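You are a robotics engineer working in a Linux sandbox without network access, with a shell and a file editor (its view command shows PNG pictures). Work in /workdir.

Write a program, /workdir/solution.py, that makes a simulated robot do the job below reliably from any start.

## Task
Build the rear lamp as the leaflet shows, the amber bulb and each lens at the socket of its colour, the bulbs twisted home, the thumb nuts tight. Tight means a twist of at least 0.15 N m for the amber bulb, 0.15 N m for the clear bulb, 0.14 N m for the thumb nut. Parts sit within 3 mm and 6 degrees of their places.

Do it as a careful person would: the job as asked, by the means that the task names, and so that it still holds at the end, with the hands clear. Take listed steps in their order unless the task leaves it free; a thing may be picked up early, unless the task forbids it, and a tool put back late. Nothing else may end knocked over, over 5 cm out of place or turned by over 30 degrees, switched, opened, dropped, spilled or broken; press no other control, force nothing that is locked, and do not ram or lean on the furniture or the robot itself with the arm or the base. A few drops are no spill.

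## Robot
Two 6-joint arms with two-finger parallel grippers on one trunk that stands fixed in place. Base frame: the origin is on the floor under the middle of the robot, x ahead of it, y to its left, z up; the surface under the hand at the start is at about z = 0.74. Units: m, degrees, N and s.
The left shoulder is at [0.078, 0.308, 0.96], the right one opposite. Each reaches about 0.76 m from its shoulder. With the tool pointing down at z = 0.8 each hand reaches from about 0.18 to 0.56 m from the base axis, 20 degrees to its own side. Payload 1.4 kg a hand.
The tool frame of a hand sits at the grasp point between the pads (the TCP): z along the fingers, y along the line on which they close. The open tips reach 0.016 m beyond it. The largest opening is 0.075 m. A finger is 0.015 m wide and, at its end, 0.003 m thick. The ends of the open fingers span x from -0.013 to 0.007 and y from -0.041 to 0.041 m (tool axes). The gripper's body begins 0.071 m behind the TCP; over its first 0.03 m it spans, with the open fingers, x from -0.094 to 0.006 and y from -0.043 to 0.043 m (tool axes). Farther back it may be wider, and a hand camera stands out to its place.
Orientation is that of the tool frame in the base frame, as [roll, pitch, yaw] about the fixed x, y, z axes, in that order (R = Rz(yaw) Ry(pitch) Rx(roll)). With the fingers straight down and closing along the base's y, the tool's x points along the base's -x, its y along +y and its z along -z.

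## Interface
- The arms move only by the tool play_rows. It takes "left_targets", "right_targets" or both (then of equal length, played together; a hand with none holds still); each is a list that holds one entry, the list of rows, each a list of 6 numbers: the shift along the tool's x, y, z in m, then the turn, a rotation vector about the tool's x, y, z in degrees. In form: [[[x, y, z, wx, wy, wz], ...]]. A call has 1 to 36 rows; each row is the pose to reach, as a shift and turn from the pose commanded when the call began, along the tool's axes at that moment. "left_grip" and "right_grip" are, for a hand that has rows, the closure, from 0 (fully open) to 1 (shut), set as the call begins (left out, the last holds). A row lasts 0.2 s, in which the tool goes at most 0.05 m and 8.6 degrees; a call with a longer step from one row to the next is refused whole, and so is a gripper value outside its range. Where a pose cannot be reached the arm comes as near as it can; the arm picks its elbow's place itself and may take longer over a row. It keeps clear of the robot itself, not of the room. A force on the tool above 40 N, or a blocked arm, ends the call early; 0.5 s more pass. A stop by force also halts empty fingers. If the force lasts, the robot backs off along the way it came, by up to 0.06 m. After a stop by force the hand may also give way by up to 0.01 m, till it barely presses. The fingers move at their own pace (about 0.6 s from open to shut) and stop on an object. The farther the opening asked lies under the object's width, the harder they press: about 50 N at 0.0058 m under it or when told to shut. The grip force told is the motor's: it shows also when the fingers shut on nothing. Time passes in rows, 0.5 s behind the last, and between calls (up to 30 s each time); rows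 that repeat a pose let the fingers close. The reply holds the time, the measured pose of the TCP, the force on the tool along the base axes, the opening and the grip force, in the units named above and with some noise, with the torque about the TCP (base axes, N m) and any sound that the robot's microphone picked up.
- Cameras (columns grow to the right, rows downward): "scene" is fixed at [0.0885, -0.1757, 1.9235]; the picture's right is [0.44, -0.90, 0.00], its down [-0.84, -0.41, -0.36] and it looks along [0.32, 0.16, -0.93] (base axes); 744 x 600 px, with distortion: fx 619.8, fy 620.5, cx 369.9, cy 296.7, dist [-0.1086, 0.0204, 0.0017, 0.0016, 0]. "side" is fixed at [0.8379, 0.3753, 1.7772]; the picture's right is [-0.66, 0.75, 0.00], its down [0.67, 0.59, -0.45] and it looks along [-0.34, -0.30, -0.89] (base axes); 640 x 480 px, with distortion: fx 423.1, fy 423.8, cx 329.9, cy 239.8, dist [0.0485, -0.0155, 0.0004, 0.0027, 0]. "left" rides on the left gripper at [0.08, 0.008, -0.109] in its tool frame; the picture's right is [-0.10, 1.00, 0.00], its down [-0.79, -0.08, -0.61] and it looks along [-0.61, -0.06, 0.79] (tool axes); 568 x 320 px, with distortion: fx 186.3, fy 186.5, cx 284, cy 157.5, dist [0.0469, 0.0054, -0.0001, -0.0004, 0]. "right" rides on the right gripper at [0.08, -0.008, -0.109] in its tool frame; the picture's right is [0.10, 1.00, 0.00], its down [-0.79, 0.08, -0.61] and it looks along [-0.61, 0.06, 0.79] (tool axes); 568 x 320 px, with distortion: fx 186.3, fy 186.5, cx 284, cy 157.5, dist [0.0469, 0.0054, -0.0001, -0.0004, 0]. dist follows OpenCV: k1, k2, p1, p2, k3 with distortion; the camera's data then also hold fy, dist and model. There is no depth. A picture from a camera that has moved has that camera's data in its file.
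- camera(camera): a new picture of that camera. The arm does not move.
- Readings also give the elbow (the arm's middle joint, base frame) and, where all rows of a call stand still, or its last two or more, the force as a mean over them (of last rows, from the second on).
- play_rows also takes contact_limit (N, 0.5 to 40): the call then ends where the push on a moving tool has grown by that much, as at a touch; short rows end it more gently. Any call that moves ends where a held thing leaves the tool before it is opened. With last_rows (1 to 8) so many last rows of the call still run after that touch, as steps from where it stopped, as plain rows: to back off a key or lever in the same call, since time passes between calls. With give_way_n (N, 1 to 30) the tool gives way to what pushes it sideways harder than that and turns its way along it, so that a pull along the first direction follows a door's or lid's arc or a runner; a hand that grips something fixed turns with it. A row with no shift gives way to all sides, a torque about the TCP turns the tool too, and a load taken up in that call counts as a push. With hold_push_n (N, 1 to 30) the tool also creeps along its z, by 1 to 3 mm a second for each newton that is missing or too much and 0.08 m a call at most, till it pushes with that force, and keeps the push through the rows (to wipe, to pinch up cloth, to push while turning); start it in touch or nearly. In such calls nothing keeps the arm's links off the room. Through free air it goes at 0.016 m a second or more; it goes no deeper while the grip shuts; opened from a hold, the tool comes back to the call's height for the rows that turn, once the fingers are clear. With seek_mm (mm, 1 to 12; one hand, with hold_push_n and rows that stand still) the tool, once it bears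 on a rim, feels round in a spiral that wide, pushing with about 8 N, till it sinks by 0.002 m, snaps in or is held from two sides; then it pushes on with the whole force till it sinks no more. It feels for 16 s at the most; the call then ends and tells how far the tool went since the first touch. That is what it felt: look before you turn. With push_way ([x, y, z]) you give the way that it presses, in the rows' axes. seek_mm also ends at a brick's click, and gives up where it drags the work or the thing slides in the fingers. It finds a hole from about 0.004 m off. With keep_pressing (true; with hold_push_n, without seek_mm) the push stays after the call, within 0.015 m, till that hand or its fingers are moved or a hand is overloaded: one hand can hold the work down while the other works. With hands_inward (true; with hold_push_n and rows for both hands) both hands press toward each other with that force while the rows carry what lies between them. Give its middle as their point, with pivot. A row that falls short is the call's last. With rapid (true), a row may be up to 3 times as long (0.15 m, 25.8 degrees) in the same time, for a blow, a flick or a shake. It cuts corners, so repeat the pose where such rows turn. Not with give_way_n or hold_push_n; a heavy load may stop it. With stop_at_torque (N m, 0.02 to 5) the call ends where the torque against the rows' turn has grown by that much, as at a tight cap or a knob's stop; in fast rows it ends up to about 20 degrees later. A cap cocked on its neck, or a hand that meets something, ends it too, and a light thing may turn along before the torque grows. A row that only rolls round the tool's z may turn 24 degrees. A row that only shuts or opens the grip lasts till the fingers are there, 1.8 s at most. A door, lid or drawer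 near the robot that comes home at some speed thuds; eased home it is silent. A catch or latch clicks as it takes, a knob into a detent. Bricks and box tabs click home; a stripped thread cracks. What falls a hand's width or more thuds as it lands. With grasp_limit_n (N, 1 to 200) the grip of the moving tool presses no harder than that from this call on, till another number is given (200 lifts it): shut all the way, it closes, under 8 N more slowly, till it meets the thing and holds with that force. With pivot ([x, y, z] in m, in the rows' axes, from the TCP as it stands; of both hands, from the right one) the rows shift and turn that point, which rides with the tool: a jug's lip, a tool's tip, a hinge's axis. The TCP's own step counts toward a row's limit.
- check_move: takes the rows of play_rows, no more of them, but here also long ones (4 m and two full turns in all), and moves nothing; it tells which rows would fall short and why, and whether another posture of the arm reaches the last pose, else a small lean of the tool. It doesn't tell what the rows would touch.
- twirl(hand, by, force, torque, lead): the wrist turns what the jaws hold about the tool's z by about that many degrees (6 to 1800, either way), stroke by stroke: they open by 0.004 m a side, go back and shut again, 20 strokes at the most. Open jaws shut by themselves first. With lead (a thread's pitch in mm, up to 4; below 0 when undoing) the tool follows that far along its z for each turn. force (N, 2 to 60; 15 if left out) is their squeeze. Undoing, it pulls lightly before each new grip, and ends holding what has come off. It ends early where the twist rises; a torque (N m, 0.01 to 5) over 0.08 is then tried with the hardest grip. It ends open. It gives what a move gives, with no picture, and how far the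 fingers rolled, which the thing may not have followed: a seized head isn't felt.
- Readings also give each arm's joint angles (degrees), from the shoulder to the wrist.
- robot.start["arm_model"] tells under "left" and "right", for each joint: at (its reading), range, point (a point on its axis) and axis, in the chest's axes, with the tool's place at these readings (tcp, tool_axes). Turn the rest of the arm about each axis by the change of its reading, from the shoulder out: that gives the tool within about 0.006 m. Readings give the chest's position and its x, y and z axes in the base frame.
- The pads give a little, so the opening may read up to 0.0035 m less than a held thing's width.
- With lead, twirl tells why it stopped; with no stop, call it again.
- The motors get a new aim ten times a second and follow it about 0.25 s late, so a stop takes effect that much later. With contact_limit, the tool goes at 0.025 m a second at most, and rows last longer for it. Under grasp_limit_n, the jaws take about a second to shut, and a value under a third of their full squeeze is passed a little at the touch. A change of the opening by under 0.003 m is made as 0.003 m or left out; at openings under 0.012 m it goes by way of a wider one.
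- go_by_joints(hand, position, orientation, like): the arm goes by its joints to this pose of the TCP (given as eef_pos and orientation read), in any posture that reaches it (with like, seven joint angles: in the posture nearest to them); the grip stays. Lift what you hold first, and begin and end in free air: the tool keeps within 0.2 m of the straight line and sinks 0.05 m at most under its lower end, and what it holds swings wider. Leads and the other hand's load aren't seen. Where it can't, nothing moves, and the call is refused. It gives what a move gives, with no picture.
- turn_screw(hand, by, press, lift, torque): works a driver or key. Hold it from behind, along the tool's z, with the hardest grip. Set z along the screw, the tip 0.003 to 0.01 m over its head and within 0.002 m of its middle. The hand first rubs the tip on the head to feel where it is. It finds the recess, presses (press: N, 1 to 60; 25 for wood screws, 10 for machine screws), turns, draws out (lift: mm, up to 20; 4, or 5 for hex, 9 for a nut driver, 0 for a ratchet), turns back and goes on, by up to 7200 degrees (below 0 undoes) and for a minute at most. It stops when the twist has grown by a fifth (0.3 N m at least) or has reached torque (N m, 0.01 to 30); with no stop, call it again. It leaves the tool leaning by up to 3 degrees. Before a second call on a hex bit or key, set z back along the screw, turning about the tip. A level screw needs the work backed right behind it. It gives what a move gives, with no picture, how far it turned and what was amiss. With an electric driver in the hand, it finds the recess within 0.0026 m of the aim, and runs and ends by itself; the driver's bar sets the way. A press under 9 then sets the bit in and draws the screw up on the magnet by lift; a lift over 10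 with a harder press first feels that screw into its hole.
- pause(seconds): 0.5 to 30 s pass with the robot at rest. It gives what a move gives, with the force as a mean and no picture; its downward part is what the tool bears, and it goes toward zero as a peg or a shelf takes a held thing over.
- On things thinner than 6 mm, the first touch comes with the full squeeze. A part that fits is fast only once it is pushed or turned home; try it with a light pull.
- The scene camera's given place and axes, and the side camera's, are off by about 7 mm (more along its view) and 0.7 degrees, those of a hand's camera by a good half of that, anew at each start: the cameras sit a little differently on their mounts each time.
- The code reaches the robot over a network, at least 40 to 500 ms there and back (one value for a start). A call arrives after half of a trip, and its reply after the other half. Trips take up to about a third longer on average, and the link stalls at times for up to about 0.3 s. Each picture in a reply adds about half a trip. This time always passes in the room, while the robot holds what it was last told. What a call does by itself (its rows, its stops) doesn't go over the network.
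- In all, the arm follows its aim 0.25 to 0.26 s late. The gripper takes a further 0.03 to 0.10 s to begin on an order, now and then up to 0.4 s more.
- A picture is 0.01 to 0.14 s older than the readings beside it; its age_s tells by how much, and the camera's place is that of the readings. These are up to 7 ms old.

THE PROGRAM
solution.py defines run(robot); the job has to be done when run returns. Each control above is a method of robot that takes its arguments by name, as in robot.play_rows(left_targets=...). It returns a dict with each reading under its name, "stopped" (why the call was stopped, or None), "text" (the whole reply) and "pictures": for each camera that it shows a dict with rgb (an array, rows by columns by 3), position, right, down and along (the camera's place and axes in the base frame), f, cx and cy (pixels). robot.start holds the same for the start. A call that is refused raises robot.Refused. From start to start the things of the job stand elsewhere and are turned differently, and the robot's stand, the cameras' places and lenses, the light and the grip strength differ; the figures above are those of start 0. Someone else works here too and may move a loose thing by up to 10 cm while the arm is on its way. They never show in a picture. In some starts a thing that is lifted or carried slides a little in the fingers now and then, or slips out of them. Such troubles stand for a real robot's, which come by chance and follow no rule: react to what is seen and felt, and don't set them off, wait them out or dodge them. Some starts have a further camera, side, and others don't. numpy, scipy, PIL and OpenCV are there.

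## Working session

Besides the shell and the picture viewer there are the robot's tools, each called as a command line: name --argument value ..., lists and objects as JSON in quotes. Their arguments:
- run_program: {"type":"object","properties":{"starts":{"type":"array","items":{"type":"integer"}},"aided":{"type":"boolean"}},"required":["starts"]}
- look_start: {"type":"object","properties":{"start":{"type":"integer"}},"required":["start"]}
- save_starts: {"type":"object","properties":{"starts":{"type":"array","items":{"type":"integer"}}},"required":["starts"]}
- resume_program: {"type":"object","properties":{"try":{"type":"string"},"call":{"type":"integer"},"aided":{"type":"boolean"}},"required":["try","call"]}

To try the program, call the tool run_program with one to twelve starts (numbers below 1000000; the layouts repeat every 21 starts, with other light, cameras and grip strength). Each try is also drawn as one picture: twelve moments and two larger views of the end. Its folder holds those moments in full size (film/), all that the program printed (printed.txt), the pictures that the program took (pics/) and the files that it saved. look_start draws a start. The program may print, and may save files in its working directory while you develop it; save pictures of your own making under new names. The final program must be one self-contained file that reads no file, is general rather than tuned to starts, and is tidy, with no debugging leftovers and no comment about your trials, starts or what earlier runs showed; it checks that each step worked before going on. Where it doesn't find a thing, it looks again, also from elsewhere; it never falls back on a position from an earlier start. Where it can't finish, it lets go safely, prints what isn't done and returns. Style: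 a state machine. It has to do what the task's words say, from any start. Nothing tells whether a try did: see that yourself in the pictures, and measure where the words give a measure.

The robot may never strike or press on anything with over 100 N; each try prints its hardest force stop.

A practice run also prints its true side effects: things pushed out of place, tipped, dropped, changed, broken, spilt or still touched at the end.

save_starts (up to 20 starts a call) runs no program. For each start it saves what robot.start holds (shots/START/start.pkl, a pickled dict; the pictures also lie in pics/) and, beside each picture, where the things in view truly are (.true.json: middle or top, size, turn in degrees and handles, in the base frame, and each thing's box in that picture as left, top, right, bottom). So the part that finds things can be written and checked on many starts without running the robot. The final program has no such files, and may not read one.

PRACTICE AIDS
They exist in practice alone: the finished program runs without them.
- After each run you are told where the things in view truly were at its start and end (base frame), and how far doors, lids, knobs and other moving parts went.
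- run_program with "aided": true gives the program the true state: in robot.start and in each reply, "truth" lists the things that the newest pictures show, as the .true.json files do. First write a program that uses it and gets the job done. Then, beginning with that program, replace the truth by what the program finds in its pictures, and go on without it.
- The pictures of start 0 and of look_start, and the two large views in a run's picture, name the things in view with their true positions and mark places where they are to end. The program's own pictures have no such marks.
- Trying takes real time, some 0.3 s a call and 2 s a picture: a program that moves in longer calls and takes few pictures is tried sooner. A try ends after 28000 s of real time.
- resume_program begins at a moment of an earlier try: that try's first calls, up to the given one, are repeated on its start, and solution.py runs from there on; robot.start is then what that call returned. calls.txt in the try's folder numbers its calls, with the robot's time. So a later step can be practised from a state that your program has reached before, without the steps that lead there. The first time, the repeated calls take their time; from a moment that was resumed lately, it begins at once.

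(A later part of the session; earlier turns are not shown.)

```bash
cd /workdir && cat src/p4_arm.py src/p4b_survey.py
```

```text
# ---------------------------------------------------------------- an arm

# The errors of an arm: zeros and gains of its joints, their sag, its foot, its camera's mount, and a rest that drifts.
ZERO, GAIN, SAG, FOOT, MOUNT, DRIFT = (slice(*ends) for ends in itertools.pairwise((0, 6, 12, 15, 21, 27, 33)))
DRIFT_VARIANCE = np.diag(spread(0.6, 0.6, 0.1, 0.1))
MID_POSTURE = rad([0, 35, 95, 50, 0, 0])
BACKLASH = rad([0.12, 0.08, 0.04, 0.03, 0.06, 0.08])
PARTING_SPEED = rad(6)
ROWS, ROW_TIME = 36, 0.2


class Trouble(Exception):
    """Something is not as expected; the robot has to step back and look again."""


def overhang(q):
    """How far the hand stands out from the shoulder, the elbow and the wrist."""
    links = np.sin(np.cumsum(q[..., 1:4], -1) - (0, ELBOW_BEND, 0)) * (UPPER_ARM, FOREARM, 0.2)
    return np.cumsum(links[..., ::-1], -1)[..., ::-1]


def eased(length, step):
    """Fractions of a way that start and end gently and advance by step at most."""
    n = 1
    while True:
        pace = np.minimum(np.minimum(np.arange(1, n + 1), np.arange(n, 0, -1)) / 3, 1)
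        if pace.sum() * step >= length:
            return np.cumsum(pace) / pace.sum()
        n += 1


class Arm:
    """Joint readings q, the true tool pose T that they stand for, and moves that allow for the joints' friction."""

    def __init__(self, robot, hand, belief):
        self.robot, self.hand, self.belief = robot, hand, belief
        self.errors, self.play_taken = np.zeros(DRIFT.stop), np.zeros(6)
        self.q, self.held, self.held_width = None, None, 0.0
        self.read(robot.start)
        self.aim, self.aim_known = self.q.copy(), False
        self.mount = inv(forward(hand, self.q)[0]) @ View(robot.start["pictures"][hand]).told
        self.drag_scale = np.ones((2, 6))
        self.seen_at = self.q.copy()
        belief.reset(self, self.prior())

    def prior(self):
        sigma = np.r_[rad([1, 1, 1, 4, 4, 4]), [0.006] * 6, rad([0.8] * 3), [7 * MM] * 3, rad([0.3, 0.3, 0.01]),
                      [3 * MM] * 3, rad([0.4] * 3), np.sqrt(DRIFT_VARIANCE)]
        # The wrong zeros turn the hand, but leave its tip near its place.
        mix, T = np.eye(len(sigma)), forward(self.hand, MID_POSTURE)[0]
        for j, dq in enumerate(np.eye(6) * 1e-5):
            mix[FOOT, j][:3] = -gap(T, forward(self.hand, MID_POSTURE + dq)[0])[:3] / 1e-5
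        return mix @ np.diag(sigma ** 2) @ mix.T

    # The model of the arm

    def slip(self, q, errors):
        """True joint angles less their readings."""
        d = errors[ZERO] + errors[GAIN] * (q - MID_POSTURE)
        d[..., 1:4] += errors[SAG] * (overhang(q) - overhang(MID_POSTURE))
        return d

    def foot(self, errors):
        home = pose(p=ARM_BASE[self.hand])
        return moved(home, errors[FOOT]) @ inv(home)

    def tool(self, errors):
        q = self.q - self.play_taken + self.slip(self.q, errors)
        return moved(self.foot(errors) @ forward(self.hand, q)[0], errors[DRIFT])

    def tool_at(self, q):
        true = forward(self.hand, q + self.slip(q, self.errors))[0]
        return moved(self.foot(self.errors) @ true, self.errors[DRIFT])

    def camera(self, errors):
        return self.tool(errors) @ moved(self.mount, errors[MOUNT])

    def reading_for(self, T):
        q = inverse(self.hand, inv(self.foot(self.errors)) @ moved(T, -self.errors[DRIFT]))
        return q - self.slip(q - self.slip(q, self.errors), self.errors)

    def jacobian(self, model):
        T = model(self.errors)
        return np.array([gap(T, model(self.errors + d)) for d in np.eye(len(self.errors)) * 1e-6]).T / 1e-6

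    def blocks(self):
        return [(self, self.jacobian(self.tool))]

    def nudge(self, d):
        self.errors = self.errors + d
        self.T = self.tool(self.errors)

    # Readings

    def read(self, reply):
        hand = self.hand
        turn = Rotation.from_euler("xyz", reply[f"{hand}_orientation"], degrees=True).as_matrix()
        j, flip = reply[f"{hand}_joint angles"], -SIDE[hand]
        told = rad([flip * j[0], j[1], j[3], j[4], flip * (j[5] - 90), flip * j[6]])
        self.set_joints(self.refined(told, pose(turn, reply[f"{hand}_eef_pos"]), rad(0.4)))
        self.width, self.squeeze = reply[f"{hand}_grip_width"], reply[f"{hand}_gripper_force"]
        self.force, self.moment = np.array(reply[f"{hand}_contact_force"]), np.array(reply[f"{hand}_moment"])

    def refined(self, q, T, most):
        """The joint angles for a pose as read, unless they are far from the rougher angles q."""
        fine = inverse(self.hand, T)
        return fine if np.abs(fine - q).max() < most else q

    def set_joints(self, q):
        if self.q is not None:
            self.play_taken = np.clip(self.play_taken + q - self.q, -BACKLASH, BACKLASH)
        self.q = q
        self.T = self.tool(self.errors)

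    def picture(self):
        for _ in range(3):
            view = View(self.robot.camera(camera=self.hand)["pictures"][self.hand])
            told = view.told @ inv(self.mount)
            if norm(gap(forward(self.hand, self.q)[0], told)[:3]) < 2.5 * MM:
                self.set_joints(self.refined(self.q, told, rad(1)))
                break
            self.read(self.robot.pause(seconds=1))
        keep = np.ones(len(self.errors))
        keep[DRIFT] = np.exp(-norm((self.q - self.seen_at) * (1, 1, 1, 0.5, 0.5, 0.3)) / rad(40))
        self.belief.fade(self, keep, np.r_[np.zeros(DRIFT.start), DRIFT_VARIANCE])
        self.nudge(self.errors * (keep - 1))
        self.seen_at = self.q.copy()
        view.T = self.camera(self.errors)
        return view

    def bulk(self):
        """Sets of points that each span one piece of the arm."""
        joints, around = forward(self.hand, self.q)[1], box((-55, 55), (-55, 55), (-55, 55))
        return ([np.vstack([a + around, b + around]) for a, b in itertools.pairwise(joints)]
                + [apply(self.T, box((-125, 15), (-85, 85), (-190, 40))),
                   apply(self.T, box((0, 110), (-30, 30), (-140, -90)))])

    # Moves

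    def drag(self, q, way):
        """How far the aim must lead joints that turn the given way."""
        load = np.abs(overhang(q))
        size = rad([0.3, 0.3 + 2.6 * load[0], 0.4 + 1.3 * load[1], 0.7, 0.65, 0.6])
        return way * size * np.where(way > 0, *self.drag_scale)

    def play(self, aims, grip=None, **options):
        """Plays rows of joint aims."""
        self.resync()
        aims = np.clip(aims, JOINT_LOW - rad(2), JOINT_HIGH + rad(2))
        poses = [forward(self.hand, self.aim)[0]]
        for q in aims:
            d = gap(poses[-1], forward(self.hand, q)[0])
            n = int(max(norm(d[:3]) / 0.048, norm(d[3:]) / rad(8.3))) + 1
            poses += [moved(poses[-1], d * k / n) for k in range(1, n + 1)]
        if grip is not None:
            options[f"{self.hand}_grip"] = float(np.clip(1 - grip / OPENING, 0, 1))
        for first in range(0, len(poses) - 1, ROWS):
            steps = [inv(poses[first]) @ T for T in poses[first + 1:first + 1 + ROWS]]
            rows = [[*map(float, D[:3, 3]), *map(float, deg(rotvec(D[:3, :3])))] for D in steps]
            reply = self.robot.play_rows(**{f"{self.hand}_targets": [rows]}, **options)
            self.read(reply)
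            if reply["stopped"] or "out of reach" in reply["text"]:
                self.aim_known = False
            if reply["stopped"]:
                raise Trouble(f"the {self.hand} arm stopped: {reply['stopped']}")
            if self.held and self.width < self.held_width / 2:
                raise Trouble(f"the {self.held.name} slipped out")
        self.aim = aims[-1]

    def resync(self):
        """Makes the aim known again, after a call that changed it by itself."""
        if not self.aim_known:
            T = forward(self.hand, self.q)[0]
            angles = Rotation.from_matrix(T[:3, :3]).as_euler("xyz", degrees=True)
            self.aim, self.aim_known = self.q.copy(), True
            self.read(self.robot.go_by_joints(hand=self.hand, position=T[:3, 3].tolist(), orientation=angles.tolist()))

    def paced(self, path):
        """Adds rows where the true joints part quickly from their readings, which they do only at a slow pace."""
        if np.isnan(path).any():
            raise Trouble(f"the {self.hand} arm cannot reach that far")
        path = np.vstack([self.q, path])
        apart = np.nan_to_num(inverse(self.hand, np.array([self.tool_at(q) for q in path])) - path)
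        counts = np.abs(np.diff(apart, axis=0)).max(1) // (PARTING_SPEED * ROW_TIME) + 1
        return [a + (b - a) * (k + 1) / n for a, b, n in zip(path, path[1:], counts) for k in range(int(n))]

    def follow(self, path, free=True):
        """Takes the joints through the given readings, leading each by its friction, which free moves measure."""
        self.resync()
        aims, at, way = [], self.q.copy(), np.zeros(6)
        for q in self.paced(path):
            turning = np.abs(q - at) > rad(0.08) + BACKLASH
            way = np.where(turning, np.sign(q - at), way)
            at = np.where(turning, q, at)
            aims.append(np.where(way == 0, self.aim, q + self.drag(q, way)))
        self.play(aims)
        if free and self.aim_known:
            size = (self.aim - self.q) / self.drag(self.q, np.where(way == 0, 1, way))
            for j in np.nonzero(way)[0]:
                self.drag_scale[int(way[j] < 0), j] *= 1 + 0.3 * np.clip(size[j] - 1, -0.5, 0.5)

    def travel(self, stops, speed):
        """Goes through joint space by way of the readings stops."""
        path = []
        for start, goal in itertools.pairwise([self.q, *stops]):
            samples = [forward(self.hand, start + t * (goal - start))[0] for t in np.linspace(0, 1, 13)]
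            steps = np.array([gap(A, B) for A, B in itertools.pairwise(samples)])
            length = 12 * np.maximum(norm(steps[:, :3], axis=1), 0.3 * norm(steps[:, 3:], axis=1)).max()
            path += [start + t * (goal - start) for t in eased(length, speed * ROW_TIME)]
        self.follow(path)

    def glide(self, T, speed=0.06, free=True):
        """Takes the tool along a straight line to the true pose T."""
        d = gap(self.T, T)
        length = max(norm(d[:3]), 0.2 * norm(d[3:]))
        self.follow([self.reading_for(moved(self.T, t * d)) for t in eased(length, speed * ROW_TIME)], free)

    def settle(self, T, across, up=np.inf):
        """Comes down to T again and again in the same way, each time allowing for what it missed by before."""
        allowance = np.zeros(3)
        for gain in (0, 0.5, 0.4, 0.3, 0.3):
            miss = gap(T, self.T)[:3]
            if norm(miss[:2]) < across and abs(miss[2]) < up:
                break
            allowance -= gain * np.clip(miss, -5 * MM, 5 * MM)
            goal, above = (self.reading_for(shift(*allowance + UP * z) @ T) for z in (0, 8 * MM))
            if np.isnan([goal, above]).any():
                break
            way = np.where(goal > above, 1, -1)
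            run_up = np.maximum(np.abs(goal - above), rad([0.5, 0, 0.5, 0.8, 0.8, 0.8])) * way
            lead = self.drag(goal, way)
            self.play([goal - run_up - lead] * 3 + [goal + lead - t * run_up for t in (1, 0.7, 0.4, 0.15, 0)])

    def sink(self, height):
        """Goes on straight down to a height, with the leads that the joints have."""
        way = [shift(z=t * (height - self.T[2, 3])) @ self.T for t in eased(abs(height - self.T[2, 3]), 5 * MM)]
        path = self.reading_for(np.array(way)) - self.reading_for(self.T) + self.q
        self.play(np.array(self.paced(path)) + self.aim - self.q)

    def open(self, width):
        self.held = None
        for _ in range(3):
            self.play([self.q], grip=width)
            if abs(self.width - width) < 4 * MM:
                break

    def shut(self, force):
        for _ in range(4):
            before = self.width
            self.play([self.q], grip=0, grasp_limit_n=force)
            if self.squeeze > 0.3 * force and abs(self.width - before) < 0.7 * MM:
                break


class FixedCamera:
    """A camera in the room, whose true place is a little off its given one."""

    def __init__(self, robot, name, belief):
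        self.robot, self.name, self.errors = robot, name, np.zeros(6)
        self.told = View(robot.start["pictures"][name]).told
        belief.reset(self, spread(7, 10, 0.7, 0.7))

    def camera(self, errors):
        return moved(self.told, errors)

    def jacobian(self, model):
        return np.eye(6)

    def nudge(self, d):
        self.errors = self.errors + d

    def picture(self):
        view = View(self.robot.camera(camera=self.name)["pictures"][self.name])
        view.T = self.camera(self.errors)
        return view


# ---------------------------------------------------------------- finding things on the bench

class Overview:
    """Tells the stuffs in a picture by their colour against the bench, and finds things by their plan."""
    NEAR, REACHED, FAR, WIDE = 0.15, 0.83, 0.95, 0.8

    def __init__(self, view):
        self.view = view
        r, g, b = cv2.split(np.log(cv2.GaussianBlur(view.rgb.astype(np.float32), (0, 0), 0.6) + 8))
        colour = np.dstack([(r + g + b) / 3, r - g, b - g])
        P = self.grid(0.01, 0).reshape(-1, 3)
        P = P[view.shows(P) & (np.abs(P[:, 0] - 0.55) < 0.2) & (np.abs(P[:, 1]) < 0.55)]
        column, row = np.round(view.project(P)).astype(int).T
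        x, y = np.meshgrid(np.linspace(-1, 1, view.width), np.linspace(-1, 1, view.height))
        terms, samples = np.dstack([x ** 0, x, y, x * x, x * y, y * y]), colour[row, column]
        bench = np.median(samples, 0)
        for tolerance in (1.5, 1, 0.7):
            plain = (np.abs(samples - bench) / (0.12, 0.05, 0.05)).max(1) < tolerance
            smooth = np.linalg.lstsq(terms[row, column][plain], samples[plain], rcond=None)[0]
            bench = terms[row, column] @ smooth
        light, red, blue = cv2.split((colour - terms @ smooth).astype(np.float32))
        grey = ramp(blue, 0.015, 0.05) * ramp(np.abs(red), 0.25, 0.12)
        self.stuffs = {
            "bench": ramp(np.abs(light), 0.35, 0.25) * ramp(np.hypot(red, blue), 0.08, 0.05),
            "black": ramp(light, -0.4, -0.65) * grey,
            "blue": ramp(red, -0.3, -0.6) * ramp(blue, 0.25, 0.45),
            "grey": grey * ramp(light, -0.7, -0.45),
            "clear": grey * ramp(light, -0.3, -0.12),
            "wood": ramp(red, 0.08, 0.15) * ramp(red, 0.45, 0.35) * ramp(blue, -0.15, -0.25),
            "amber": ramp(red, 0.33, 0.42) * ramp(blue, -0.45, -0.65),
            "red": ramp(red, 0.5, 0.8) * ramp(blue, -0.6, -0.3),
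            "chrome": np.maximum(ramp(light, -0.25, -0.45), grey * ramp(light, 0, -0.2))
                      * ramp(blue, -0.3, -0.15) * ramp(np.abs(red), 0.35, 0.2)}
        self.stuffs["other"] = 1 - self.stuffs["bench"]
        self.free = 1 - view.blind

    def grid(self, step, height):
        x, y = np.meshgrid(np.arange(self.NEAR, self.FAR, step), np.arange(-self.WIDE, self.WIDE, step), indexing="ij")
        return np.dstack([x, y, np.full_like(x, BENCH + height)])

    def sample(self, stuff, P):
        u = self.view.project(P).astype(np.float32)
        return cv2.remap(self.stuffs[stuff] * self.free, u[..., 0], u[..., 1], cv2.INTER_LINEAR)

    def mean(self, stuff, P, places):
        """The share of a stuff at the points P of a thing, for each of its places x, y, yaw."""
        u = self.view.project(at_places(P, places)).astype(np.float32)
        return cv2.remap(self.stuffs[stuff], u[..., 0], u[..., 1], cv2.INTER_LINEAR).mean(1)

    def bench_edges(self):
        """The x of the bench's front, and the y of its right and its left end."""
        P = self.grid(2 * MM, 0)
        xs, ys, bench = P[:, 0, 0], P[0, :, 1], self.sample("bench", P)
        front = xs[np.argmax(cv2.blur(bench[:, np.abs(ys) < 0.45], (1, 3)).mean(1) > 0.4)]
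        inside = ys[bench[(xs > front) & (xs < front + 0.4)].mean(0) > 0.4]
        return front, inside[0], inside[-1]

    def cover(self, P, margin=1, inside=True):
        """Rules out the part of the picture that the points span, or all but that part."""
        hull = cv2.convexHull(np.round(self.view.project(P)).astype(np.int32))
        mask = cv2.polylines(cv2.fillConvexPoly(np.zeros_like(self.free), hull, 1), [hull], True, 1, 2 * margin + 1)
        self.free = self.free * (mask != inside)

    def find(self, stuff, shape, poses, height, allowed=None):
        """The best score for the section of a shape at a height, in one of the poses about the origin, and its pose."""
        long = shape.radius > 0.08
        step = 4 * MM if long else 2 * MM
        P = self.grid(step, height)
        plan, n = self.sample(stuff, P), int((shape.radius + 0.02) / step)
        x, y = np.mgrid[-n:n + 1, -n:n + 1] * step
        barred = P[..., 0] > self.REACHED if allowed is None else ~allowed(P)
        found = []
        for T in poses:
            local = apply(inv(T), np.dstack([x, y, np.full_like(x, BENCH + height)]))
            d = shape.distance(local)
            within, around = d < -0.5 * MM, (d > 3 * MM) & (d < 10 * MM)
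            ends = np.abs(local[..., 0]) > shape.half[0] - shape.corner / 2 if long else x > 0
            kernel = within / within.sum() - sum(side / side.sum() for side in (around & ends, around & ~ends)) / 2
            score = np.where(barred, -1, cv2.filter2D(plan, -1, kernel, borderType=cv2.BORDER_REPLICATE))
            i = np.unravel_index(score.argmax(), score.shape)
            found.append((score[i], shift(*P[i][:2]) @ T))
        return max(found, key=lambda option: option[0])
```

```bash
cd /workdir && cat src/p6a_plan.py src/p6b_drag.py; cat tr.sh last.sh ckl.py ml.py
```

```text
# ---------------------------------------------------------------- planning the hands' work

RAISE = rad([0, -10, 0, 10, 0, 0])
FOLDED = rad([0, 5, 95, 80, 0, 0])
UNSTRETCHED = rad([0, 0, 12, 0, 0, 0])
HOPELESS = 18
# The corner of the robot's own deck, and balls about the hand (place in the tool frame, radius) that must clear it.
DECK = np.array([0.154, 0.45, 0.852])
HAND_BALLS = np.array([(-44, 0, -166, 65), (-44, 0, -120, 70), (-44, 50, -85, 60), (-44, -50, -85, 60),
                       (85, 0, -118, 48), (0, 40, 0, 46), (0, -40, 0, 46)]) * MM

# How a part gets from one pose to another: the spin leaves it alike, and the grip is laid on that.
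Transfer = collections.namedtuple("Transfer", "cost arm grip spin goal")


def posture_cost(arm, T, spare=rad(4)):
    """Grows as the posture for a tool pose, true or as read, nears the end of a joint or the deck; infinite beyond."""
    q, true = arm.reading_for(T), inverse(arm.hand, T)
    room = np.minimum(np.minimum(q, true) - JOINT_LOW - UNSTRETCHED, JOINT_HIGH - np.maximum(q, true))
    cost = (np.maximum(1 - room / rad(20), 0) ** 2).sum(-1) * 2.5 + 0.05 * q[..., 5] ** 2
    balls = np.swapaxes(T[..., :3, :3] @ HAND_BALLS[:, :3].T + T[..., :3, 3:], -1, -2)
    balls[..., 1] = np.abs(balls[..., 1])
    deck = (norm(np.maximum(balls - DECK, 0), axis=-1) - HAND_BALLS[:, 3]).min(-1)
    return np.where((room.min(-1) > spare) & (deck > -0.01), cost + 4 * ramp(deck, 0.025, -0.01), np.inf)


class Floor:
    """A map of how far each point of the bench lies from the given sets of points."""
    STEP, CORNER, SIZE = 4 * MM, np.array([0.0, -0.9]), (275, 450)

    def __init__(self, clouds):
        empty = np.ones(self.SIZE, np.uint8)
        for P in clouds:
            cv2.fillConvexPoly(empty, cv2.convexHull(self.cells(P)[:, ::-1].astype(np.int32)), 0)
        self.distance = cv2.distanceTransform(empty, cv2.DIST_L2, 5) * self.STEP

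    def cells(self, P):
        return np.clip(np.round((P[..., :2] - self.CORNER) / self.STEP).astype(int), 0, np.array(self.SIZE) - 1)

    def room(self, P):
        i = self.cells(P)
        return self.distance[i[..., 0], i[..., 1]]


class Holds:
    """The least cost of each arm and grip on a part at one pose. Crowding is added only where it comes to matter."""

    def __init__(self, planner, part, T, opening):
        self.planner, self.T, self.opening, self.spin = planner, T, opening, {}
        self.poses = T @ part.spins @ np.array([grip.tool for grip in part.grips])[:, None]
        self.strain = np.array([planner.strain(arm, self.poses) + planner.shyness(arm, self.poses)
                                for arm in planner.world.arms])
        self.cost = self.strain.min(-1)

    def work_out(self, hold):
        if hold not in self.spin:
            self.cost[hold], self.spin[hold] = self.planner.roomiest(self.poses[hold[1]], self.strain[hold], self.opening)


class Planner:
    """Finds grips and ways that the arms can reach, and that keep clear of all things but the ignored ones.
    Plans keep a margin, which a lenient planner uses up when a part sits in the fingers otherwise than planned."""

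    def __init__(self, world, *ignore, lenient=False):
        self.world, self.things = world, world.things(*ignore)
        self.slack, self.spare = (3 * MM, 0.0) if lenient else (0.0, rad(4))
        self.solids = [(shape, inv(A), apply(A, shape.centre), apply(A, shape.cloud)[:, 2].max())
                       for thing in self.things for shape, A in thing.placed()]

    def clearance(self, P, enough=0.02):
        least = min(enough, P[:, 2].min() - BENCH)
        middle = P.mean(0)
        extent = norm(P - middle, axis=1).max()
        for shape, to_shape, centre, top in self.solids:
            if norm(centre - middle) < extent + shape.radius + least:
                near = P[P[:, 2] < top + least]
                if len(near):
                    least = min(least, shape.distance(apply(to_shape, near)).min())
        return least

    def crowding(self, T, opening):
        """Grows as the gripper at T nears things; infinite if it would touch."""
        cloud = gripper_cloud(round(opening / MM))
        ends = cloud[:, 2] > -0.02
        tips = self.clearance(apply(T, cloud[ends]))
        rest = self.clearance(apply(T, cloud[~ends])) if tips + self.slack > 0.5 * MM else 0
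        return np.exp(-tips / (3 * MM)) * 3 + np.exp(-rest / (6 * MM)) * 6 if rest + self.slack > 5 * MM else np.inf

    def strain(self, arm, poses):
        """The cost of coming straight down to each of the tool's poses; a flat view of the fingertips adds to it."""
        cost = np.maximum(*(posture_cost(arm, shift(z=z) @ poses, self.spare) for z in (0, 0.05)))
        cost = cost + 4 * ramp(poses[..., 2, :3] @ -unit(arm.mount[:3, 3]), -0.15, 0.2)
        return np.where(poses[..., 2, 2] < -0.3, cost, np.inf)

    def shyness(self, arm, poses):
        """A cost on poses like those in which this arm has met with trouble."""
        return sum(3 * np.exp(-(norm(poses[..., :3, 3] - T[:3, 3], axis=-1) / 0.08) ** 2
                              - (norm(poses[..., :3, :3] - T[:3, :3], axis=(-2, -1)) / 0.5) ** 2)
                   for unlucky, T in self.world.mishaps if unlucky is arm)

    def roomiest(self, poses, strain, opening):
        """The least sum of strain and crowding among the tool's poses, and its index."""
        best = (np.inf, 0)
        for i in np.argsort(strain):
            if strain[i] >= min(best[0], HOPELESS):
                break
            best = min(best, (strain[i] + self.crowding(poses[i], opening), i))
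        return best

    def cheapest(self, arm, poses, opening):
        return self.roomiest(poses, self.strain(arm, poses) + self.shyness(arm, poses), opening)

    def join(self, part, start, goal, limit):
        """The cheapest way to carry a part between two sets of holds in one grip, or None."""
        while True:
            costs = start.cost + goal.cost + [grip.cost for grip in part.grips]
            hold = np.unravel_index(costs.argmin(), costs.shape)
            if costs[hold] >= limit:
                return None
            if hold in start.spin and hold in goal.spin:
                return Transfer(costs[hold], self.world.arms[hold[0]], part.grips[hold[1]], part.spins[start.spin[hold]], goal.T)
            (goal if hold in start.spin else start).work_out(hold)

    def transfer(self, part, goal, limit=HOPELESS):
        return self.join(part, Holds(self, part, part.T, part.opening), Holds(self, part, goal, part.release), limit)

    def free_spots(self, part, keep_out=()):
        """Places where a part may be put down, each with its cost, handy and roomy ones first."""
        front, right, left = self.world.edges
        P = np.stack(np.meshgrid(np.arange(front + 0.05, 0.66, 0.01), np.arange(right + 0.06, left - 0.06, 0.01)), -1)
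        P = P.reshape(-1, 2)
        room = Floor([t.cloud() for t in self.things] + list(keep_out)).room(P) - part.shape.radius
        reach = np.min([norm(P - base[:2], axis=1) for base in ARM_BASE.values()], 0)
        cost = np.where(room > 8 * MM, 5 * np.exp(-room / (15 * MM)), np.inf) + 2 * ramp(P[:, 0] - front, 0.09, 0.04)
        rank, found = cost + 20 * np.maximum(reach - 0.44, 0), []
        while rank.min() < np.inf and len(found) < 30:
            i = rank.argmin()
            found.append((cost[i], P[i]))
            rank[norm(P - P[i], axis=1) < 0.055] = np.inf
        return found

    def relay(self, part, goal=None, keep_out=()):
        """The cheapest way to put a part down at a free spot from which it can go on to the goal, or None."""
        ends = [Holds(self, part, T, part.opening) for T in (part.T, goal) if T is not None]
        if not all(self.join(part, end, end, 2 * HOPELESS) for end in ends):
            return None
        best, limit = None, 2 * HOPELESS
        for cost, (x, y) in self.free_spots(part, keep_out):
            cost += 3 * norm(part.middle()[:2] - (x, y))
            for T in part.set_downs(x, y):
                between = Holds(self, part, T, part.opening)
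                ways = [self.join(part, end, between, min(limit - cost, HOPELESS)) for end in ends]
                if all(ways) and cost + sum(way.cost for way in ways) < limit:
                    best, limit = ways[0], cost + sum(way.cost for way in ways)
        return best

    def viewpoint(self, point, distance, turn=0.0, arms=None):
        """An arm and a tool pose from which its camera has a good view of a point."""
        options = []
        for arm in arms or self.world.arms:
            towards = heading(point - ARM_BASE[arm.hand])
            for lean, more, share in itertools.product((0, 15, 30, 45), (0, 0.04, 0.1, 0.2), (1, 0.5)):
                T = pose(pointing_down(towards + turn * share, rad(lean), towards), point) @ shift(z=-distance - more)
                options.append((posture_cost(arm, T) + (lean / 35) ** 2 + 40 * more + (1 - share)
                                + 3 * norm(point - ARM_BASE[arm.hand]), arm, T))
        for cost, arm, T in sorted(options, key=lambda option: option[0]):
            if cost < np.inf and self.clearance(apply(T, gripper_cloud(75)), 0.03) >= min(0.03, distance / 4):
                return arm, T
        raise Trouble("there is no good view")

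    def stroke(self, part, axis):
        """An arm, a pitch and the yaws between which it can best turn a part about an upright axis."""
        best = (0, None)
        for pitch, arm in itertools.product((0, 8, 15, 25), self.world.arms):
            yaws = heading(axis[:3, 3] - ARM_BASE[arm.hand]) + rad(np.arange(110, -111, -10))
            poses = np.array([axis @ part.turn_grip(pitch, yaw) for yaw in yaws])
            strain = self.strain(arm, poses)
            able = [s < 1.5 and self.crowding(T, part.turn_opening) < 3 for s, T in zip(strain, poses)]
            for works, run in itertools.groupby(range(len(yaws)), able.__getitem__):
                run = list(run)
                merit = (len(run) - 2) / (1 + pitch / 15) / (1 + strain[run].mean()) if works else 0
                if merit > best[0]:
                    best = merit, (arm, pitch, yaws[run[0]], yaws[run[-1]])
        return best[1]

    def route(self, arm, goal):
        """Postures that lead to the readings goal over all things."""
        cloud = gripper_cloud(round(arm.width / MM))
        if arm.held:
            cloud = np.vstack([cloud, apply(inv(arm.T), arm.held.cloud())])

        def room(q):
            return self.clearance(apply(arm.tool_at(q), cloud), 0.025)

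        wanted, tried = min(room(arm.q), room(goal)) - 3 * MM, []
        for k in (0, 0.5, 1, 1.5, 2.2, 3):
            stops = [np.clip(q + k * RAISE, JOINT_LOW, JOINT_HIGH) for q in (arm.q, goal)] * (k > 0)
            stops = [arm.q] + stops + [goal]
            rooms = [room(a + t * (b - a)) - (wanted if norm(b - a) < 0.5 else max(wanted, 0.02 * np.sin(np.pi * t)))
                     for a, b in itertools.pairwise(stops) for t in np.linspace(0, 1, int(norm(b - a) / 0.07) + 2)]
            tried.append((min(rooms), stops[1:]))
            if min(rooms) >= 0:
                break
        return max(tried, key=lambda way: way[0])[1]


# ---------------------------------------------------------------- planning where the housing goes

def place_of(T):
    return np.array([T[0, 3], T[1, 3], heading(T[:3, 0])])


def trailed(places, stud, pull):
    """Where the housing gets to when a stud is pulled by a vector: its other stud follows like a trailer's axle."""
    way, length = np.arctan2(pull[..., 1], pull[..., 0]), norm(pull, axis=-1)
    flip = np.where(stud > 0, 0, np.pi)
    off = 2 * np.arctan(np.tan(wrap(places[..., 2] + flip - way) / 2) * np.exp(-length / np.ptp(STUDS)))
    before, after = places[..., 2], way + off - flip
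    return np.stack([places[..., 0] + pull[..., 0] + stud * (np.cos(before) - np.cos(after)),
                     places[..., 1] + pull[..., 1] + stud * (np.sin(before) - np.sin(after)), after], -1)


class Haul:
    """Plans pulls at the studs that bring the housing to where the hands can turn its bulbs and nuts."""
    AXES = np.array([(x, 0, 0) for x in np.r_[STUDS, SOCKETS]])
    DISCS = np.array([(x, y, 0) for x in np.linspace(-0.128, 0.128, 7) for y in (-0.015, 0.015)]
                     + [(0.108, 0.029, 0), (-0.108, -0.029, 0)])
    PULLS = np.array([(s * np.cos(a), s * np.sin(a)) for a in rad(np.arange(0, 360, 15))
                      for s in (0.025, 0.05, 0.08, 0.11, 0.15, 0.2, 0.26)])
    PULL_COST, CLEARING_COST = 1.2, 1.5

    def __init__(self, world):
        self.world, self.here, self.planner = world, place_of(world.housing.T), Planner(world)
        loose = [t for t in world.things(world.housing) if t.parent is None]
        self.small = [t for t in loose if t in world.small_parts]
        self.floor = Floor([t.cloud() for t in loose if t not in self.small])
        self.bases = np.array([apply(arm.foot(arm.errors), ARM_BASE[arm.hand])[:2] for arm in world.arms])
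        self.plates = [(plate, self.holds(plate)) for plate in (world.seal, world.bezel) if plate.parent is None]

    def holds(self, plate):
        """The grips in which a plate can be picked up: cost, arm and tool."""
        planner = Planner(self.world, plate, self.world.housing, *self.small)
        found = [(grip.cost + planner.cheapest(arm, plate.T @ plate.spins @ grip.tool, plate.opening)[0], arm, grip.tool)
                 for arm in self.world.arms for grip in plate.grips]
        return [hold for hold in found if hold[0] < np.inf]

    def reach(self, P):
        return norm(P[..., None, :2] - self.bases, axis=-1)

    def awkwardness(self, places):
        """How hard the work on the housing is at each of the places."""
        axes = at_places(self.AXES, places)
        cost = np.interp(self.reach(axes).min(-1), (0.18, 0.25, 0.45, 0.48, 0.51, 0.54, 0.9), (5, 0, 0, 0.4, 2, 6, 20))
        cost = cost.sum(-1) + 0.6 * ramp(axes[:, :2, 0] - self.world.edges[0], 0.07, 0.015).sum(-1)
        for plate, holds in self.plates:
            if holds:
                goals = np.array([on_bench(*place, plate.aim) for place in places])[:, None] @ END_FOR_END
                ways = np.min([hold + self.planner.strain(arm, goals @ tool).min(1) for hold, arm, tool in holds], 0)
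                cost += np.minimum(ways - min(hold[0] for hold in holds), 10)
        return cost

    def nearness(self, places):
        """How far the housing keeps from fixed things and from the front edge, and from each small part."""
        fixed = self.floor.room(at_places(self.DISCS, places)).min(-1) - 0.025
        edge = at_places(self.AXES[:2], places)[..., 0].min(-1) - self.world.edges[0] - 0.012
        d = np.array([t.middle()[:2] for t in self.small]).reshape(-1, 2) - places[..., None, :2]
        c, s = np.cos(places[..., 2:]), np.sin(places[..., 2:])
        out = np.maximum(np.abs([c * d[..., 0] + s * d[..., 1], c * d[..., 1] - s * d[..., 0]])
                         - np.reshape((0.128, 0.02), (2,) + (1,) * places.ndim), 0)
        return np.minimum(fixed, edge), norm(out, axis=0) - 0.025 - np.array([t.shape.radius for t in self.small])

    def plan(self):
        """The pulls as (stud, vector), the places passed, and the small parts in their way."""
        room, rooms = self.nearness(self.here)
        tightest, nearest = min(room - 3 * MM, 4 * MM), np.minimum(rooms - 3 * MM, 12 * MM)
        beam = [(0.0, self.here, np.zeros(len(self.small), bool), [])]
        best = (self.awkwardness(self.here[None])[0], beam[0])
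        moves = [(stud, pull) for stud in STUDS for pull in self.PULLS]
        studs, pulls = (np.array(column) for column in zip(*moves))
        for _ in range(4):
            grown = {}
            for cost, place, blockers, way in beam:
                start = at_places(self.AXES[:2], place)[(studs > 0).astype(int), :2]
                ends = self.reach(np.array([start, start + pulls]))
                reach = np.where(ends.min(0) > 0.22, ends.max(0), np.inf).min(-1)
                push = -(pulls * (start - place[:2])).sum(1) / STUDS[1]
                passed = trailed(place, studs[:, None], pulls[:, None] * np.linspace(0.125, 1, 8)[:, None])
                room, rooms = self.nearness(passed)
                hit = blockers | (rooms < nearest).any(1)
                costs = (cost + self.PULL_COST + self.CLEARING_COST * (hit.sum(1) - blockers.sum()) + 2 * norm(pulls, axis=1)
                         + 2 * ramp(reach, 0.58, 0.67) + 15 * np.maximum(push, 0) + 2 * ramp(room, 0.022, 0).mean(1))
                for i in np.nonzero((reach < 0.67) & (push < 0.09) & (room.min(1) > tightest) & (costs < best[0]))[0]:
                    key = tuple(np.round(passed[i, -1] / (0.02, 0.02, 0.12)))
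                    if key not in grown or costs[i] < grown[key][0]:
                        grown[key] = costs[i], passed[i, -1], hit[i], way + [(*moves[i], passed[i])]
            if not grown:
                break
            nodes = list(grown.values())
            totals = np.array([node[0] for node in nodes]) + self.awkwardness(np.array([node[1] for node in nodes]))
            beam = [nodes[i] for i in np.argsort(totals)[:80]]
            best = min(best, (totals.min(), beam[0]), key=lambda option: option[0])
        _, _, blockers, way = best[1]
        return way, [t for t, hit in zip(self.small, blockers) if hit]


for d in runs/$1_*; do echo $d; grep -E "^  \*\*|^END|!!|Traceback" $d/log.txt | cut -c1-150 | awk '{k=$0; gsub(/[0-9]+/,"",k); if(k==p){n++} else {if(n)print "     x"n+1; n=0; print}; p=k} END{if(n)print "    x"n+1}'; done
d=$(ls -d runs/* | tail -1); echo $d; cat $d/log.txt | cut -c1-${1:-300}
import pickle,sys,types,glob
src=''.join(open(f).read() for f in sorted(glob.glob('/workdir/src/p*.py')))
sol=types.ModuleType('sol'); sys.modules['sol']=sol; exec(compile(src,'src','exec'),sol.__dict__); globals().update({k:v for k,v in sol.__dict__.items() if k[0]!='_'})
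np.set_printoptions(precision=1,suppress=True,linewidth=200)
def ck(run,n):
    J,s,_=pickle.load(open(glob.glob(f'/workdir/runs/{run:03d}_*')[0]+f'/ck_{n}.pkl','rb')); return J,J.world

import json,re,os
def rdir(run,start): return glob.glob(f'/workdir/runs/{run:03d}_start{start}')[0]
def cks(d): return sorted(int(re.search(r'ck_(\d+)',f).group(1)) for f in glob.glob(d+'/ck_*.pkl'))
def ckd(d,n):
    J,s,_=pickle.load(open(f'{d}/ck_{n}.pkl','rb')); upgrade(J); return J,J.world
class FakeRobot:
    def __init__(s,pic,hand): s.pic,s.hand=pic,hand
    def camera(s,camera): return {'pictures':{camera:s.pic}}
def picture(d,n):
    cams=[int(l.split()[0]) for l in open(d+'/calls.txt') if l.strip().endswith('camera')]
    fs=sorted((f for f in glob.glob(d+'/pics/*.png') if not os.path.basename(f).startswith('000')),key=lambda f:int(os.path.basename(f).split('_')[0]))
    f=fs[cams.index(n)-len(cams)]; p=json.load(open(f[:-4]+'.json')); p['rgb']=cv2.imread(f)[...,::-1]
    return p,os.path.basename(f)[:-4].split('_')[1]
def replay(d,n,k=None,width=None):
    """world at the checkpoint k (default: the last one before n), with picture n"""
    J,w=ckd(d,k if k is not None else max(c for c in cks(d) if c<n)); p,hand=picture(d,n); arm=w.arms[HANDS.index(hand)]
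    arm.robot=FakeRobot(p,hand); arm.set_joints(inverse(hand,View(p).told@inv(arm.mount)))
    if width: arm.width=width
    return J,w,arm,w.picture(arm)
def draw(view,sets,k=3,crop=None):
    im=cv2.resize((255*(view.rgb[...,::-1]/255.)**0.75).astype(np.uint8),None,fx=k,fy=k,interpolation=cv2.INTER_CUBIC)
    for pts,col in sets:
        for u in pts: cv2.circle(im,tuple(np.round((u+0.5)*k-0.5).astype(int)),1,col,-1)
    return im if crop is None else im[crop[1]*k:crop[3]*k,crop[0]*k:crop[2]*k]
def hits(w,view,thing,T):
    own=w.housing.fitted if thing is w.housing else []
    c=Contour(view,thing.features(),T,[p for t in w.things(thing,*own) for p in t.placed()]); m,f=c.match(view,2.)
    return c,m,f

_d=open('/workdir/exp/dev.py').read(); exec(_d[_d.index('def upgrade'):_d.index('def load(')])
import sys,glob,cv2,numpy as np
from mont import montage
d=sys.argv[1]
if not d.startswith('runs'): d=sorted(glob.glob('runs/%s*'%('' if d=='-' else d.zfill(3))))[-1]
a=sys.argv[2:]; crop=None
if a and ',' in a[0]: crop=list(map(int,a[0].split(','))); a=a[1:]
ims=[]
for n in a:
    im=cv2.imread(f'{d}/L_{n}.jpg')
    if crop: im=im[crop[1]:crop[3],crop[0]:crop[2]].copy()
    cv2.putText(im,n,(5,20),0,.7,(0,255,255),2); ims.append(im)
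w=ims[0].shape[1]; cols=max(1,min(len(ims),1800//w)); 
while len(ims)%cols: ims.append(0*ims[0])
cv2.imwrite('v/m.jpg',np.vstack([np.hstack(ims[i:i+cols]) for i in range(0,len(ims),cols)]),[1,90])
```

```bash
cd /workdir && sh tr.sh 043 | head -90; grep -n "" runs/043_start4/log.txt | tail -40 | cut -c1-200
```

```text
runs/043_start1
  ** fit: the reflector does not go in
     x6
  ** recover: the right arm stopped: stopped in row 7 (right hand): the held thing left the tool; the commanded pose is now the measured one
  ** fit: the housing is not where it was
  ** fit: the right arm stopped: stopped in row 13 (right hand): the held thing left the tool; the commanded pose is now the measured one
  ** recover: the clear lens slipped out
  !! 734 right hand out of reach, approached as far as the arm can: row 2 (row 2: joint 4 at its end (1 is at the shoulder); short by 0.022 m and 1.0 
  ** fetch: the clear lens is not where it was
     x7
  ** fetch: the grip on the clear lens is 63 mm wide
     x2
  ** fetch: the clear lens is not where it was
     x2
  ** fetch: the grip on the clear lens is 63 mm wide
     x2
  ** fetch: the clear lens is not where it was
     x2
  ** Not done: clear lens, bezel, thumb nut, thumb nut
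END END calls 1007 t 1803.3 real 805 cpu 125 setbacks 25
runs/043_start2
  ** fit: the reflector does not go in
     x3
  ** turn: the housing is not where it was
     x22
  ** Not done: thumb nut, thumb nut
END END calls 867 t 1577.3 real 757 cpu 162 setbacks 25
runs/043_start3
  ** haul: the reflector is not where it was
  ** turn: the housing is not where it was
     x24
  ** Not done: thumb nut, thumb nut
END END calls 675 t 1289.2 real 588 cpu 148 setbacks 25
runs/043_start4
  ** fetch: the reflector is not where it was
  ** fit: the reflector does not go in
  ** fetch: the clear bulb is not where it was
  ** fetch: there is no way to bring the clear bulb to its seat
     x5
  ** Not done: clear bulb, seal, red lens, amber lens, clear lens, bezel, thumb nut, thumb nut
END END calls 472 t 889.1 real 415 cpu 109 setbacks 26
246:SURVEY clear bulb @406 t773
247:  survey scene [ 382. -706.  488.] leaflet  | reflector block  | bulb block  | clear bulb LOST
248:  survey side [ 382. -706.  488.] leaflet  | reflector block  | bulb block  | clear bulb e[-68,-242,-26]t0/82
249:INSPECT clear bulb @409 t780
250:  L412 red lens 0.90/49e[-1,3,0] | clear lens 0.82/156e[-2,5,0] | nut 1.00/51e[-2,5,0] | nut 1.00/33e[-1,4,0] | clear bulb? 0.39>0.58/29e[-68,-242,-26]t0/82
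251:  L414 red lens 0.90/79e[-1,3,0] | nut 1.00/31e[-2,5,0] | nut 1.00/38e[-1,4,0] | clear bulb? 0.28>0.53/35e[-68,-242,-26]t0/82
252:  L416 housing 0.83/279e[-2,4,0] | red lens 0.92/97e[-1,3,0] | nut 1.00/29e[-2,5,0] | nut 1.00/29e[-1,4,0] | clear bulb? 0.30>0.63/32e[-68,-242,-26]t0/82
253:SURVEY clear bulb @416 t797
254:  survey scene [ 382. -706.  488.] leaflet  | reflector block  | bulb block  | clear bulb LOST
255:  survey side [ 382. -706.  488.] leaflet  | reflector block  | bulb block  | clear bulb LOST
256:  survey left [ 382. -706.  488.] leaflet  | reflector block e[-4,6,-3] | bulb block e[0,4,0] | clear bulb LOST
257:  L425 seal 0.99/430e[-1,4,0]
258:  survey left [ 382. -706.  488.] leaflet  | reflector block e[-4,6,-3] | bulb block  | clear bulb LOST
259:  L428 housing 0.75/277e[-2,4,0] | seal 1.00/423e[-1,3,0]
260:  survey left [ 382. -706.  488.] leaflet  | reflector block e[-4,6,-3] | bulb block e[0,4,0] | clear bulb e[-10,-568,-26]t0/82
261:INSPECT clear bulb @429 t816
262:  L433 nut 0.90/72e[-2,5,0] | clear bulb? 0.26>0.36/55e[-10,-568,-26]t0/82
263:  L435 amber lens 0.78/91e[-3,5,0] | clear bulb? 0.27>0.54/54e[-10,-568,-26]t0/82
264:  L437 bezel 0.88/164e[-10,5,0] | amber lens 0.85/121e[-3,6,0] | clear bulb? 0.23>0.32/58e[-10,-568,-26]t0/82
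265:SURVEY clear bulb @437 t837
266:  survey scene [ 382. -706.  488.] leaflet  | reflector block  | bulb block  | clear bulb LOST
267:  survey side [ 382. -706.  488.] leaflet  | reflector block  | bulb block  | clear bulb LOST
268:  survey left [ 382. -706.  488.] leaflet  | reflector block e[-4,6,-3] | bulb block e[0,4,0] | clear bulb LOST
269:  L446 seal 0.99/431e[-1,3,0]
270:  survey left [ 382. -706.  488.] leaflet  | reflector block e[-4,6,-3] | bulb block  | clear bulb LOST
271:  L449 housing 0.75/276e[-2,4,0] | seal 1.00/421e[-1,3,0]
272:  survey left [ 382. -706.  488.] leaflet  | reflector block e[-4,6,-3] | bulb block e[0,4,0] | clear bulb LOST
273:  L452 seal 0.99/434e[-1,3,0]
274:  survey left [ 382. -706.  488.] leaflet  | reflector block e[-4,6,-3] | bulb block e[0,4,0] | clear bulb LOST
275:  L459 housing 0.84/407e[-2,4,0] | red lens 0.92/108e[-1,3,0] | nut 1.00/30e[-1,4,0]
276:  survey right [ 382. -706.  488.] leaflet  | reflector block  | bulb block  | clear bulb LOST
277:  L462 bezel 0.71/256e[-10,5,0]
278:  survey right [ 382. -706.  488.] leaflet e[-89,-10,-132] | reflector block  | bulb block  | clear bulb LOST
279:  L465 bezel 0.84/133e[-10,5,0]
280:  survey right [ 382. -706.  488.] leaflet  | reflector block  | bulb block  | clear bulb LOST
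281:  L468 bezel 0.78/192e[-10,5,0] | amber lens 0.75/96e[-3,5,0] | clear lens? 0.68/105e[-2,5,0]
282:  survey right [ 382. -706.  488.] leaflet  | reflector block  | bulb block  | clear bulb LOST
283:GIVE_UP clear bulb @469 t882
284:  ** Not done: clear bulb, seal, red lens, amber lens, clear lens, bezel, thumb nut, thumb nut
285:END END calls 472 t 889.1 real 415 cpu 109 setbacks 26
```

```bash
cd /workdir && sed -n '1,40p;185,245p' runs/043_start4/log.txt | cut -c1-220
```

```text
START  @0 t0
CALIBRATE  @6 t10
  survey scene [ 380. -712.  490.] leaflet  | housing e[0,2,0] | seal e[-4,3,0] | bezel e[-1,-1,0] | reflector block  | bulb block  | red lens e[-6,1,0] | amber lens e[-8,3,0] | clear lens e[-4,-5,0] | reflector e[-1,3,0
  L10 seal 1.00/424e[1,0,0]
  L12 seal 1.00/470e[0,1,0]
  L14 housing 0.88/223e[2,2,0]
  L16 housing 0.94/334e[2,2,0]
  L20 housing 0.95/310e[1,2,0]
  L22 housing 0.96/326e[0,2,0]
  L24 bezel 0.78/215e[-7,1,0]
  L26 bezel 0.84/213e[-6,1,0]
  survey scene [ 380. -710.  490.] leaflet  | housing e[-1,2,0] | seal e[0,1,0] | bezel e[-6,1,0] | reflector block  | bulb block  | red lens e[-8,3,0] | amber lens e[-13,5,0] | clear lens e[-8,-3,0] | reflector e[-1,4,0
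SURVEY  @28 t53
INSPECT housing @28 t53
  L31 housing 0.92/333e[-1,2,0]
INSPECT reflector @31 t59
  L33 housing 0.90/221e[-2,1,0] | refl 0.54>0.68/197e[1,3,-3]t0/9
INSPECT clear bulb @33 t62
  L37 housing 0.93/127e[-2,1,0] | clear bulb 0.82~0.82/50e[-2,3,0]t82/82 | amber bulb 0.82~0.83/89e[-2,2,0]t82/82
INSPECT clear bulb @37 t78
  L39 housing 0.89/94e[-3,2,0] | clear bulb 0.59>0.72/54e[2,2,1]t82/81
INSPECT reflector @39 t82
  L41 refl 0.57>0.61/191e[-3,4,0]
INSPECT reflector @41 t86
  L43 refl? 0.36/156e[-3,4,0] | refl 0.86~0.89/180e[1,2,0]
INSPECT seal @43 t89
  L45 seal 1.00/463e[0,2,0]
INSPECT thumb nut @45 t92
  L49 housing 0.88/157e[-2,2,0] | refl? 0.38/218e[1,5,-3]t0/9 | nut 1.00/37e[0,3,0]
INSPECT red lens @49 t104
  L51 housing 0.94/247e[-2,2,0] | refl? 0.43/160e[1,5,-4]t0/9 | nut 1.00/42e[-1,3,0] | red lens 0.86~0.92/139e[-2,2,0] | nut 1.00/55e[-3,3,0]
INSPECT clear lens @51 t106
  L53 clear lens 0.83~0.91/126e[-1,2,0] | amber lens 0.87~0.87/122e[-2,1,0]
INSPECT bezel @53 t108
  L55 clear lens 0.84/82e[-2,2,0] | bezel 0.77~0.87/222e[-12,4,0]
HAUL reflector @55 t110
  pick reflector [ 439.6 -106.4  752.2] right cost 0.9 lean 28 pitch 20 -> [ 590. -370.  740.]
  L58 housing 0.89/307e[-2,3,0] | refl 0.64>0.64/212e[-1,2,0]
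  L60 housing 0.89/292e[-2,3,0] | refl 0.65~0.64/215e[-1,2,0]
  settled [ 0.6 -0.1  0.3] 1
  release clear bulb off [0.9 0.9 2.4] tilt 0.8 F [-3.1  5.7  2.6]
TURN clear bulb @322 t613
  turn clear bulb right 0 136 -84
  L327 housing 0.76~0.77/353e[-1,3,0]
  L329 housing 0.68~0.69/374e[-1,3,0]
  shut 23.9 53.9 z61
  torque 0 7 1 12 7 19 21 55 w 23.9 turned 94
FETCH clear bulb @341 t644
  ** fetch: there is no way to bring the clear bulb to its seat
RECOVER clear bulb @341 t644
INSPECT housing @343 t648
  L346 housing 0.83~0.82/432e[-1,4,0]
INSPECT clear bulb @346 t651
  L351 seal 1.00/373e[-1,4,0] | clear bulb? 0.47>0.59/52e[3,3,1]t82/81
  L353 housing 0.78/343e[-2,4,0] | seal 0.83/119e[-1,4,0] | clear bulb 0.58~0.57/55e[3,3,1]t82/82
HAUL clear bulb @353 t668
FETCH clear bulb @353 t668
  ** fetch: there is no way to bring the clear bulb to its seat
RECOVER clear bulb @353 t668
INSPECT clear bulb @355 t672
  L357 clear bulb? 0.46>0.55/30e[3,3,1]t82/82
  L359 seal 1.00/368e[-1,4,0] | clear bulb 0.59~0.59/51e[3,3,0]t82/83
HAUL clear bulb @359 t679
FETCH clear bulb @359 t679
  ** fetch: there is no way to bring the clear bulb to its seat
RECOVER clear bulb @359 t679
INSPECT clear bulb @361 t684
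  L363 housing 0.80/345e[-2,4,0] | seal 0.80/111e[-1,4,0] | clear bulb 0.56~0.63/55e[3,3,0]t82/83
HAUL clear bulb @363 t686
FETCH clear bulb @363 t686
  ** fetch: there is no way to bring the clear bulb to its seat
RECOVER clear bulb @363 t686
INSPECT clear bulb @365 t690
  L367 seal 1.00/384e[-1,4,0] | clear bulb 0.60~0.59/50e[3,3,0]t82/83
HAUL clear bulb @367 t693
FETCH clear bulb @367 t693
  ** fetch: there is no way to bring the clear bulb to its seat
RECOVER clear bulb @367 t693
INSPECT clear bulb @369 t697
  L371 clear bulb? 0.54>0.56/31e[3,3,0]t82/83
  L373 seal 1.00/380e[-1,4,0] | clear bulb? 0.51>0.55/53e[3,3,0]t82/83
  L375 housing 0.79/346e[-2,4,0] | seal 0.80/112e[-1,4,0] | clear bulb? 0.55>0.59/54e[3,3,0]t82/83
SURVEY clear bulb @375 t709
  survey scene [ 382. -706.  488.] leaflet  | reflector block  | bulb block  | clear bulb LOST
  survey side [ 382. -706.  488.] leaflet  | reflector block  | bulb block  | clear bulb LOST
  survey left [ 382. -706.  488.] leaflet  | reflector block e[-4,6,-3] | bulb block e[0,4,0] | clear bulb LOST
  L384 seal 0.99/430e[-1,4,0]
  survey left [ 382. -706.  488.] leaflet  | reflector block e[-4,6,-3] | bulb block  | clear bulb LOST
  L387 housing 0.77/288e[-2,4,0] | seal 1.00/421e[-1,4,0]
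  survey left [ 382. -706.  488.] leaflet  | reflector block e[-4,6,-3] | bulb block e[0,4,0] | clear bulb e[44,-568,-26]t0/82
INSPECT clear bulb @388 t728
  L392 clear lens 0.84/72e[-2,5,0] | clear bulb? 0.34>0.34/51e[44,-568,-26]t0/82
  L394 amber lens 0.79/91e[-2,4,0] | clear bulb? 0.28>0.48/56e[44,-568,-26]t0/82
  L396 bezel 0.87/181e[-10,5,0] | amber lens 0.84/157e[-2,5,0] | clear bulb? 0.21>0.34/55e[44,-568,-26]t0/82
SURVEY clear bulb @396 t749
  survey scene [ 382. -706.  488.] leaflet  | reflector block  | bulb block  | clear bulb LOST
  survey side [ 382. -706.  488.] leaflet  | reflector block  | bulb block  | clear bulb e[-70,-158,-26]t0/82
INSPECT clear bulb @399 t756
  L402 housing 0.80/173e[-2,4,0] | red lens 0.82/170e[-2,4,0] | nut 1.00/36e[-1,4,0] | clear bulb? 0.29>0.60/56e[-70,-158,-26]t0/82
  L404 housing 0.77/374e[-2,3,0] | red lens 0.94/89e[-2,3,0] | nut 1.00/34e[-1,4,0] | clear bulb? 0.35>0.56/48e[-70,-158,-26]t0/82
  L406 housing 0.80/283e[-2,4,0] | nut 1.00/53e[-2,5,0] | nut 1.00/36e[-1,4,0] | clear bulb? 0.41>0.58/52e[-70,-158,-26]t0/82
```

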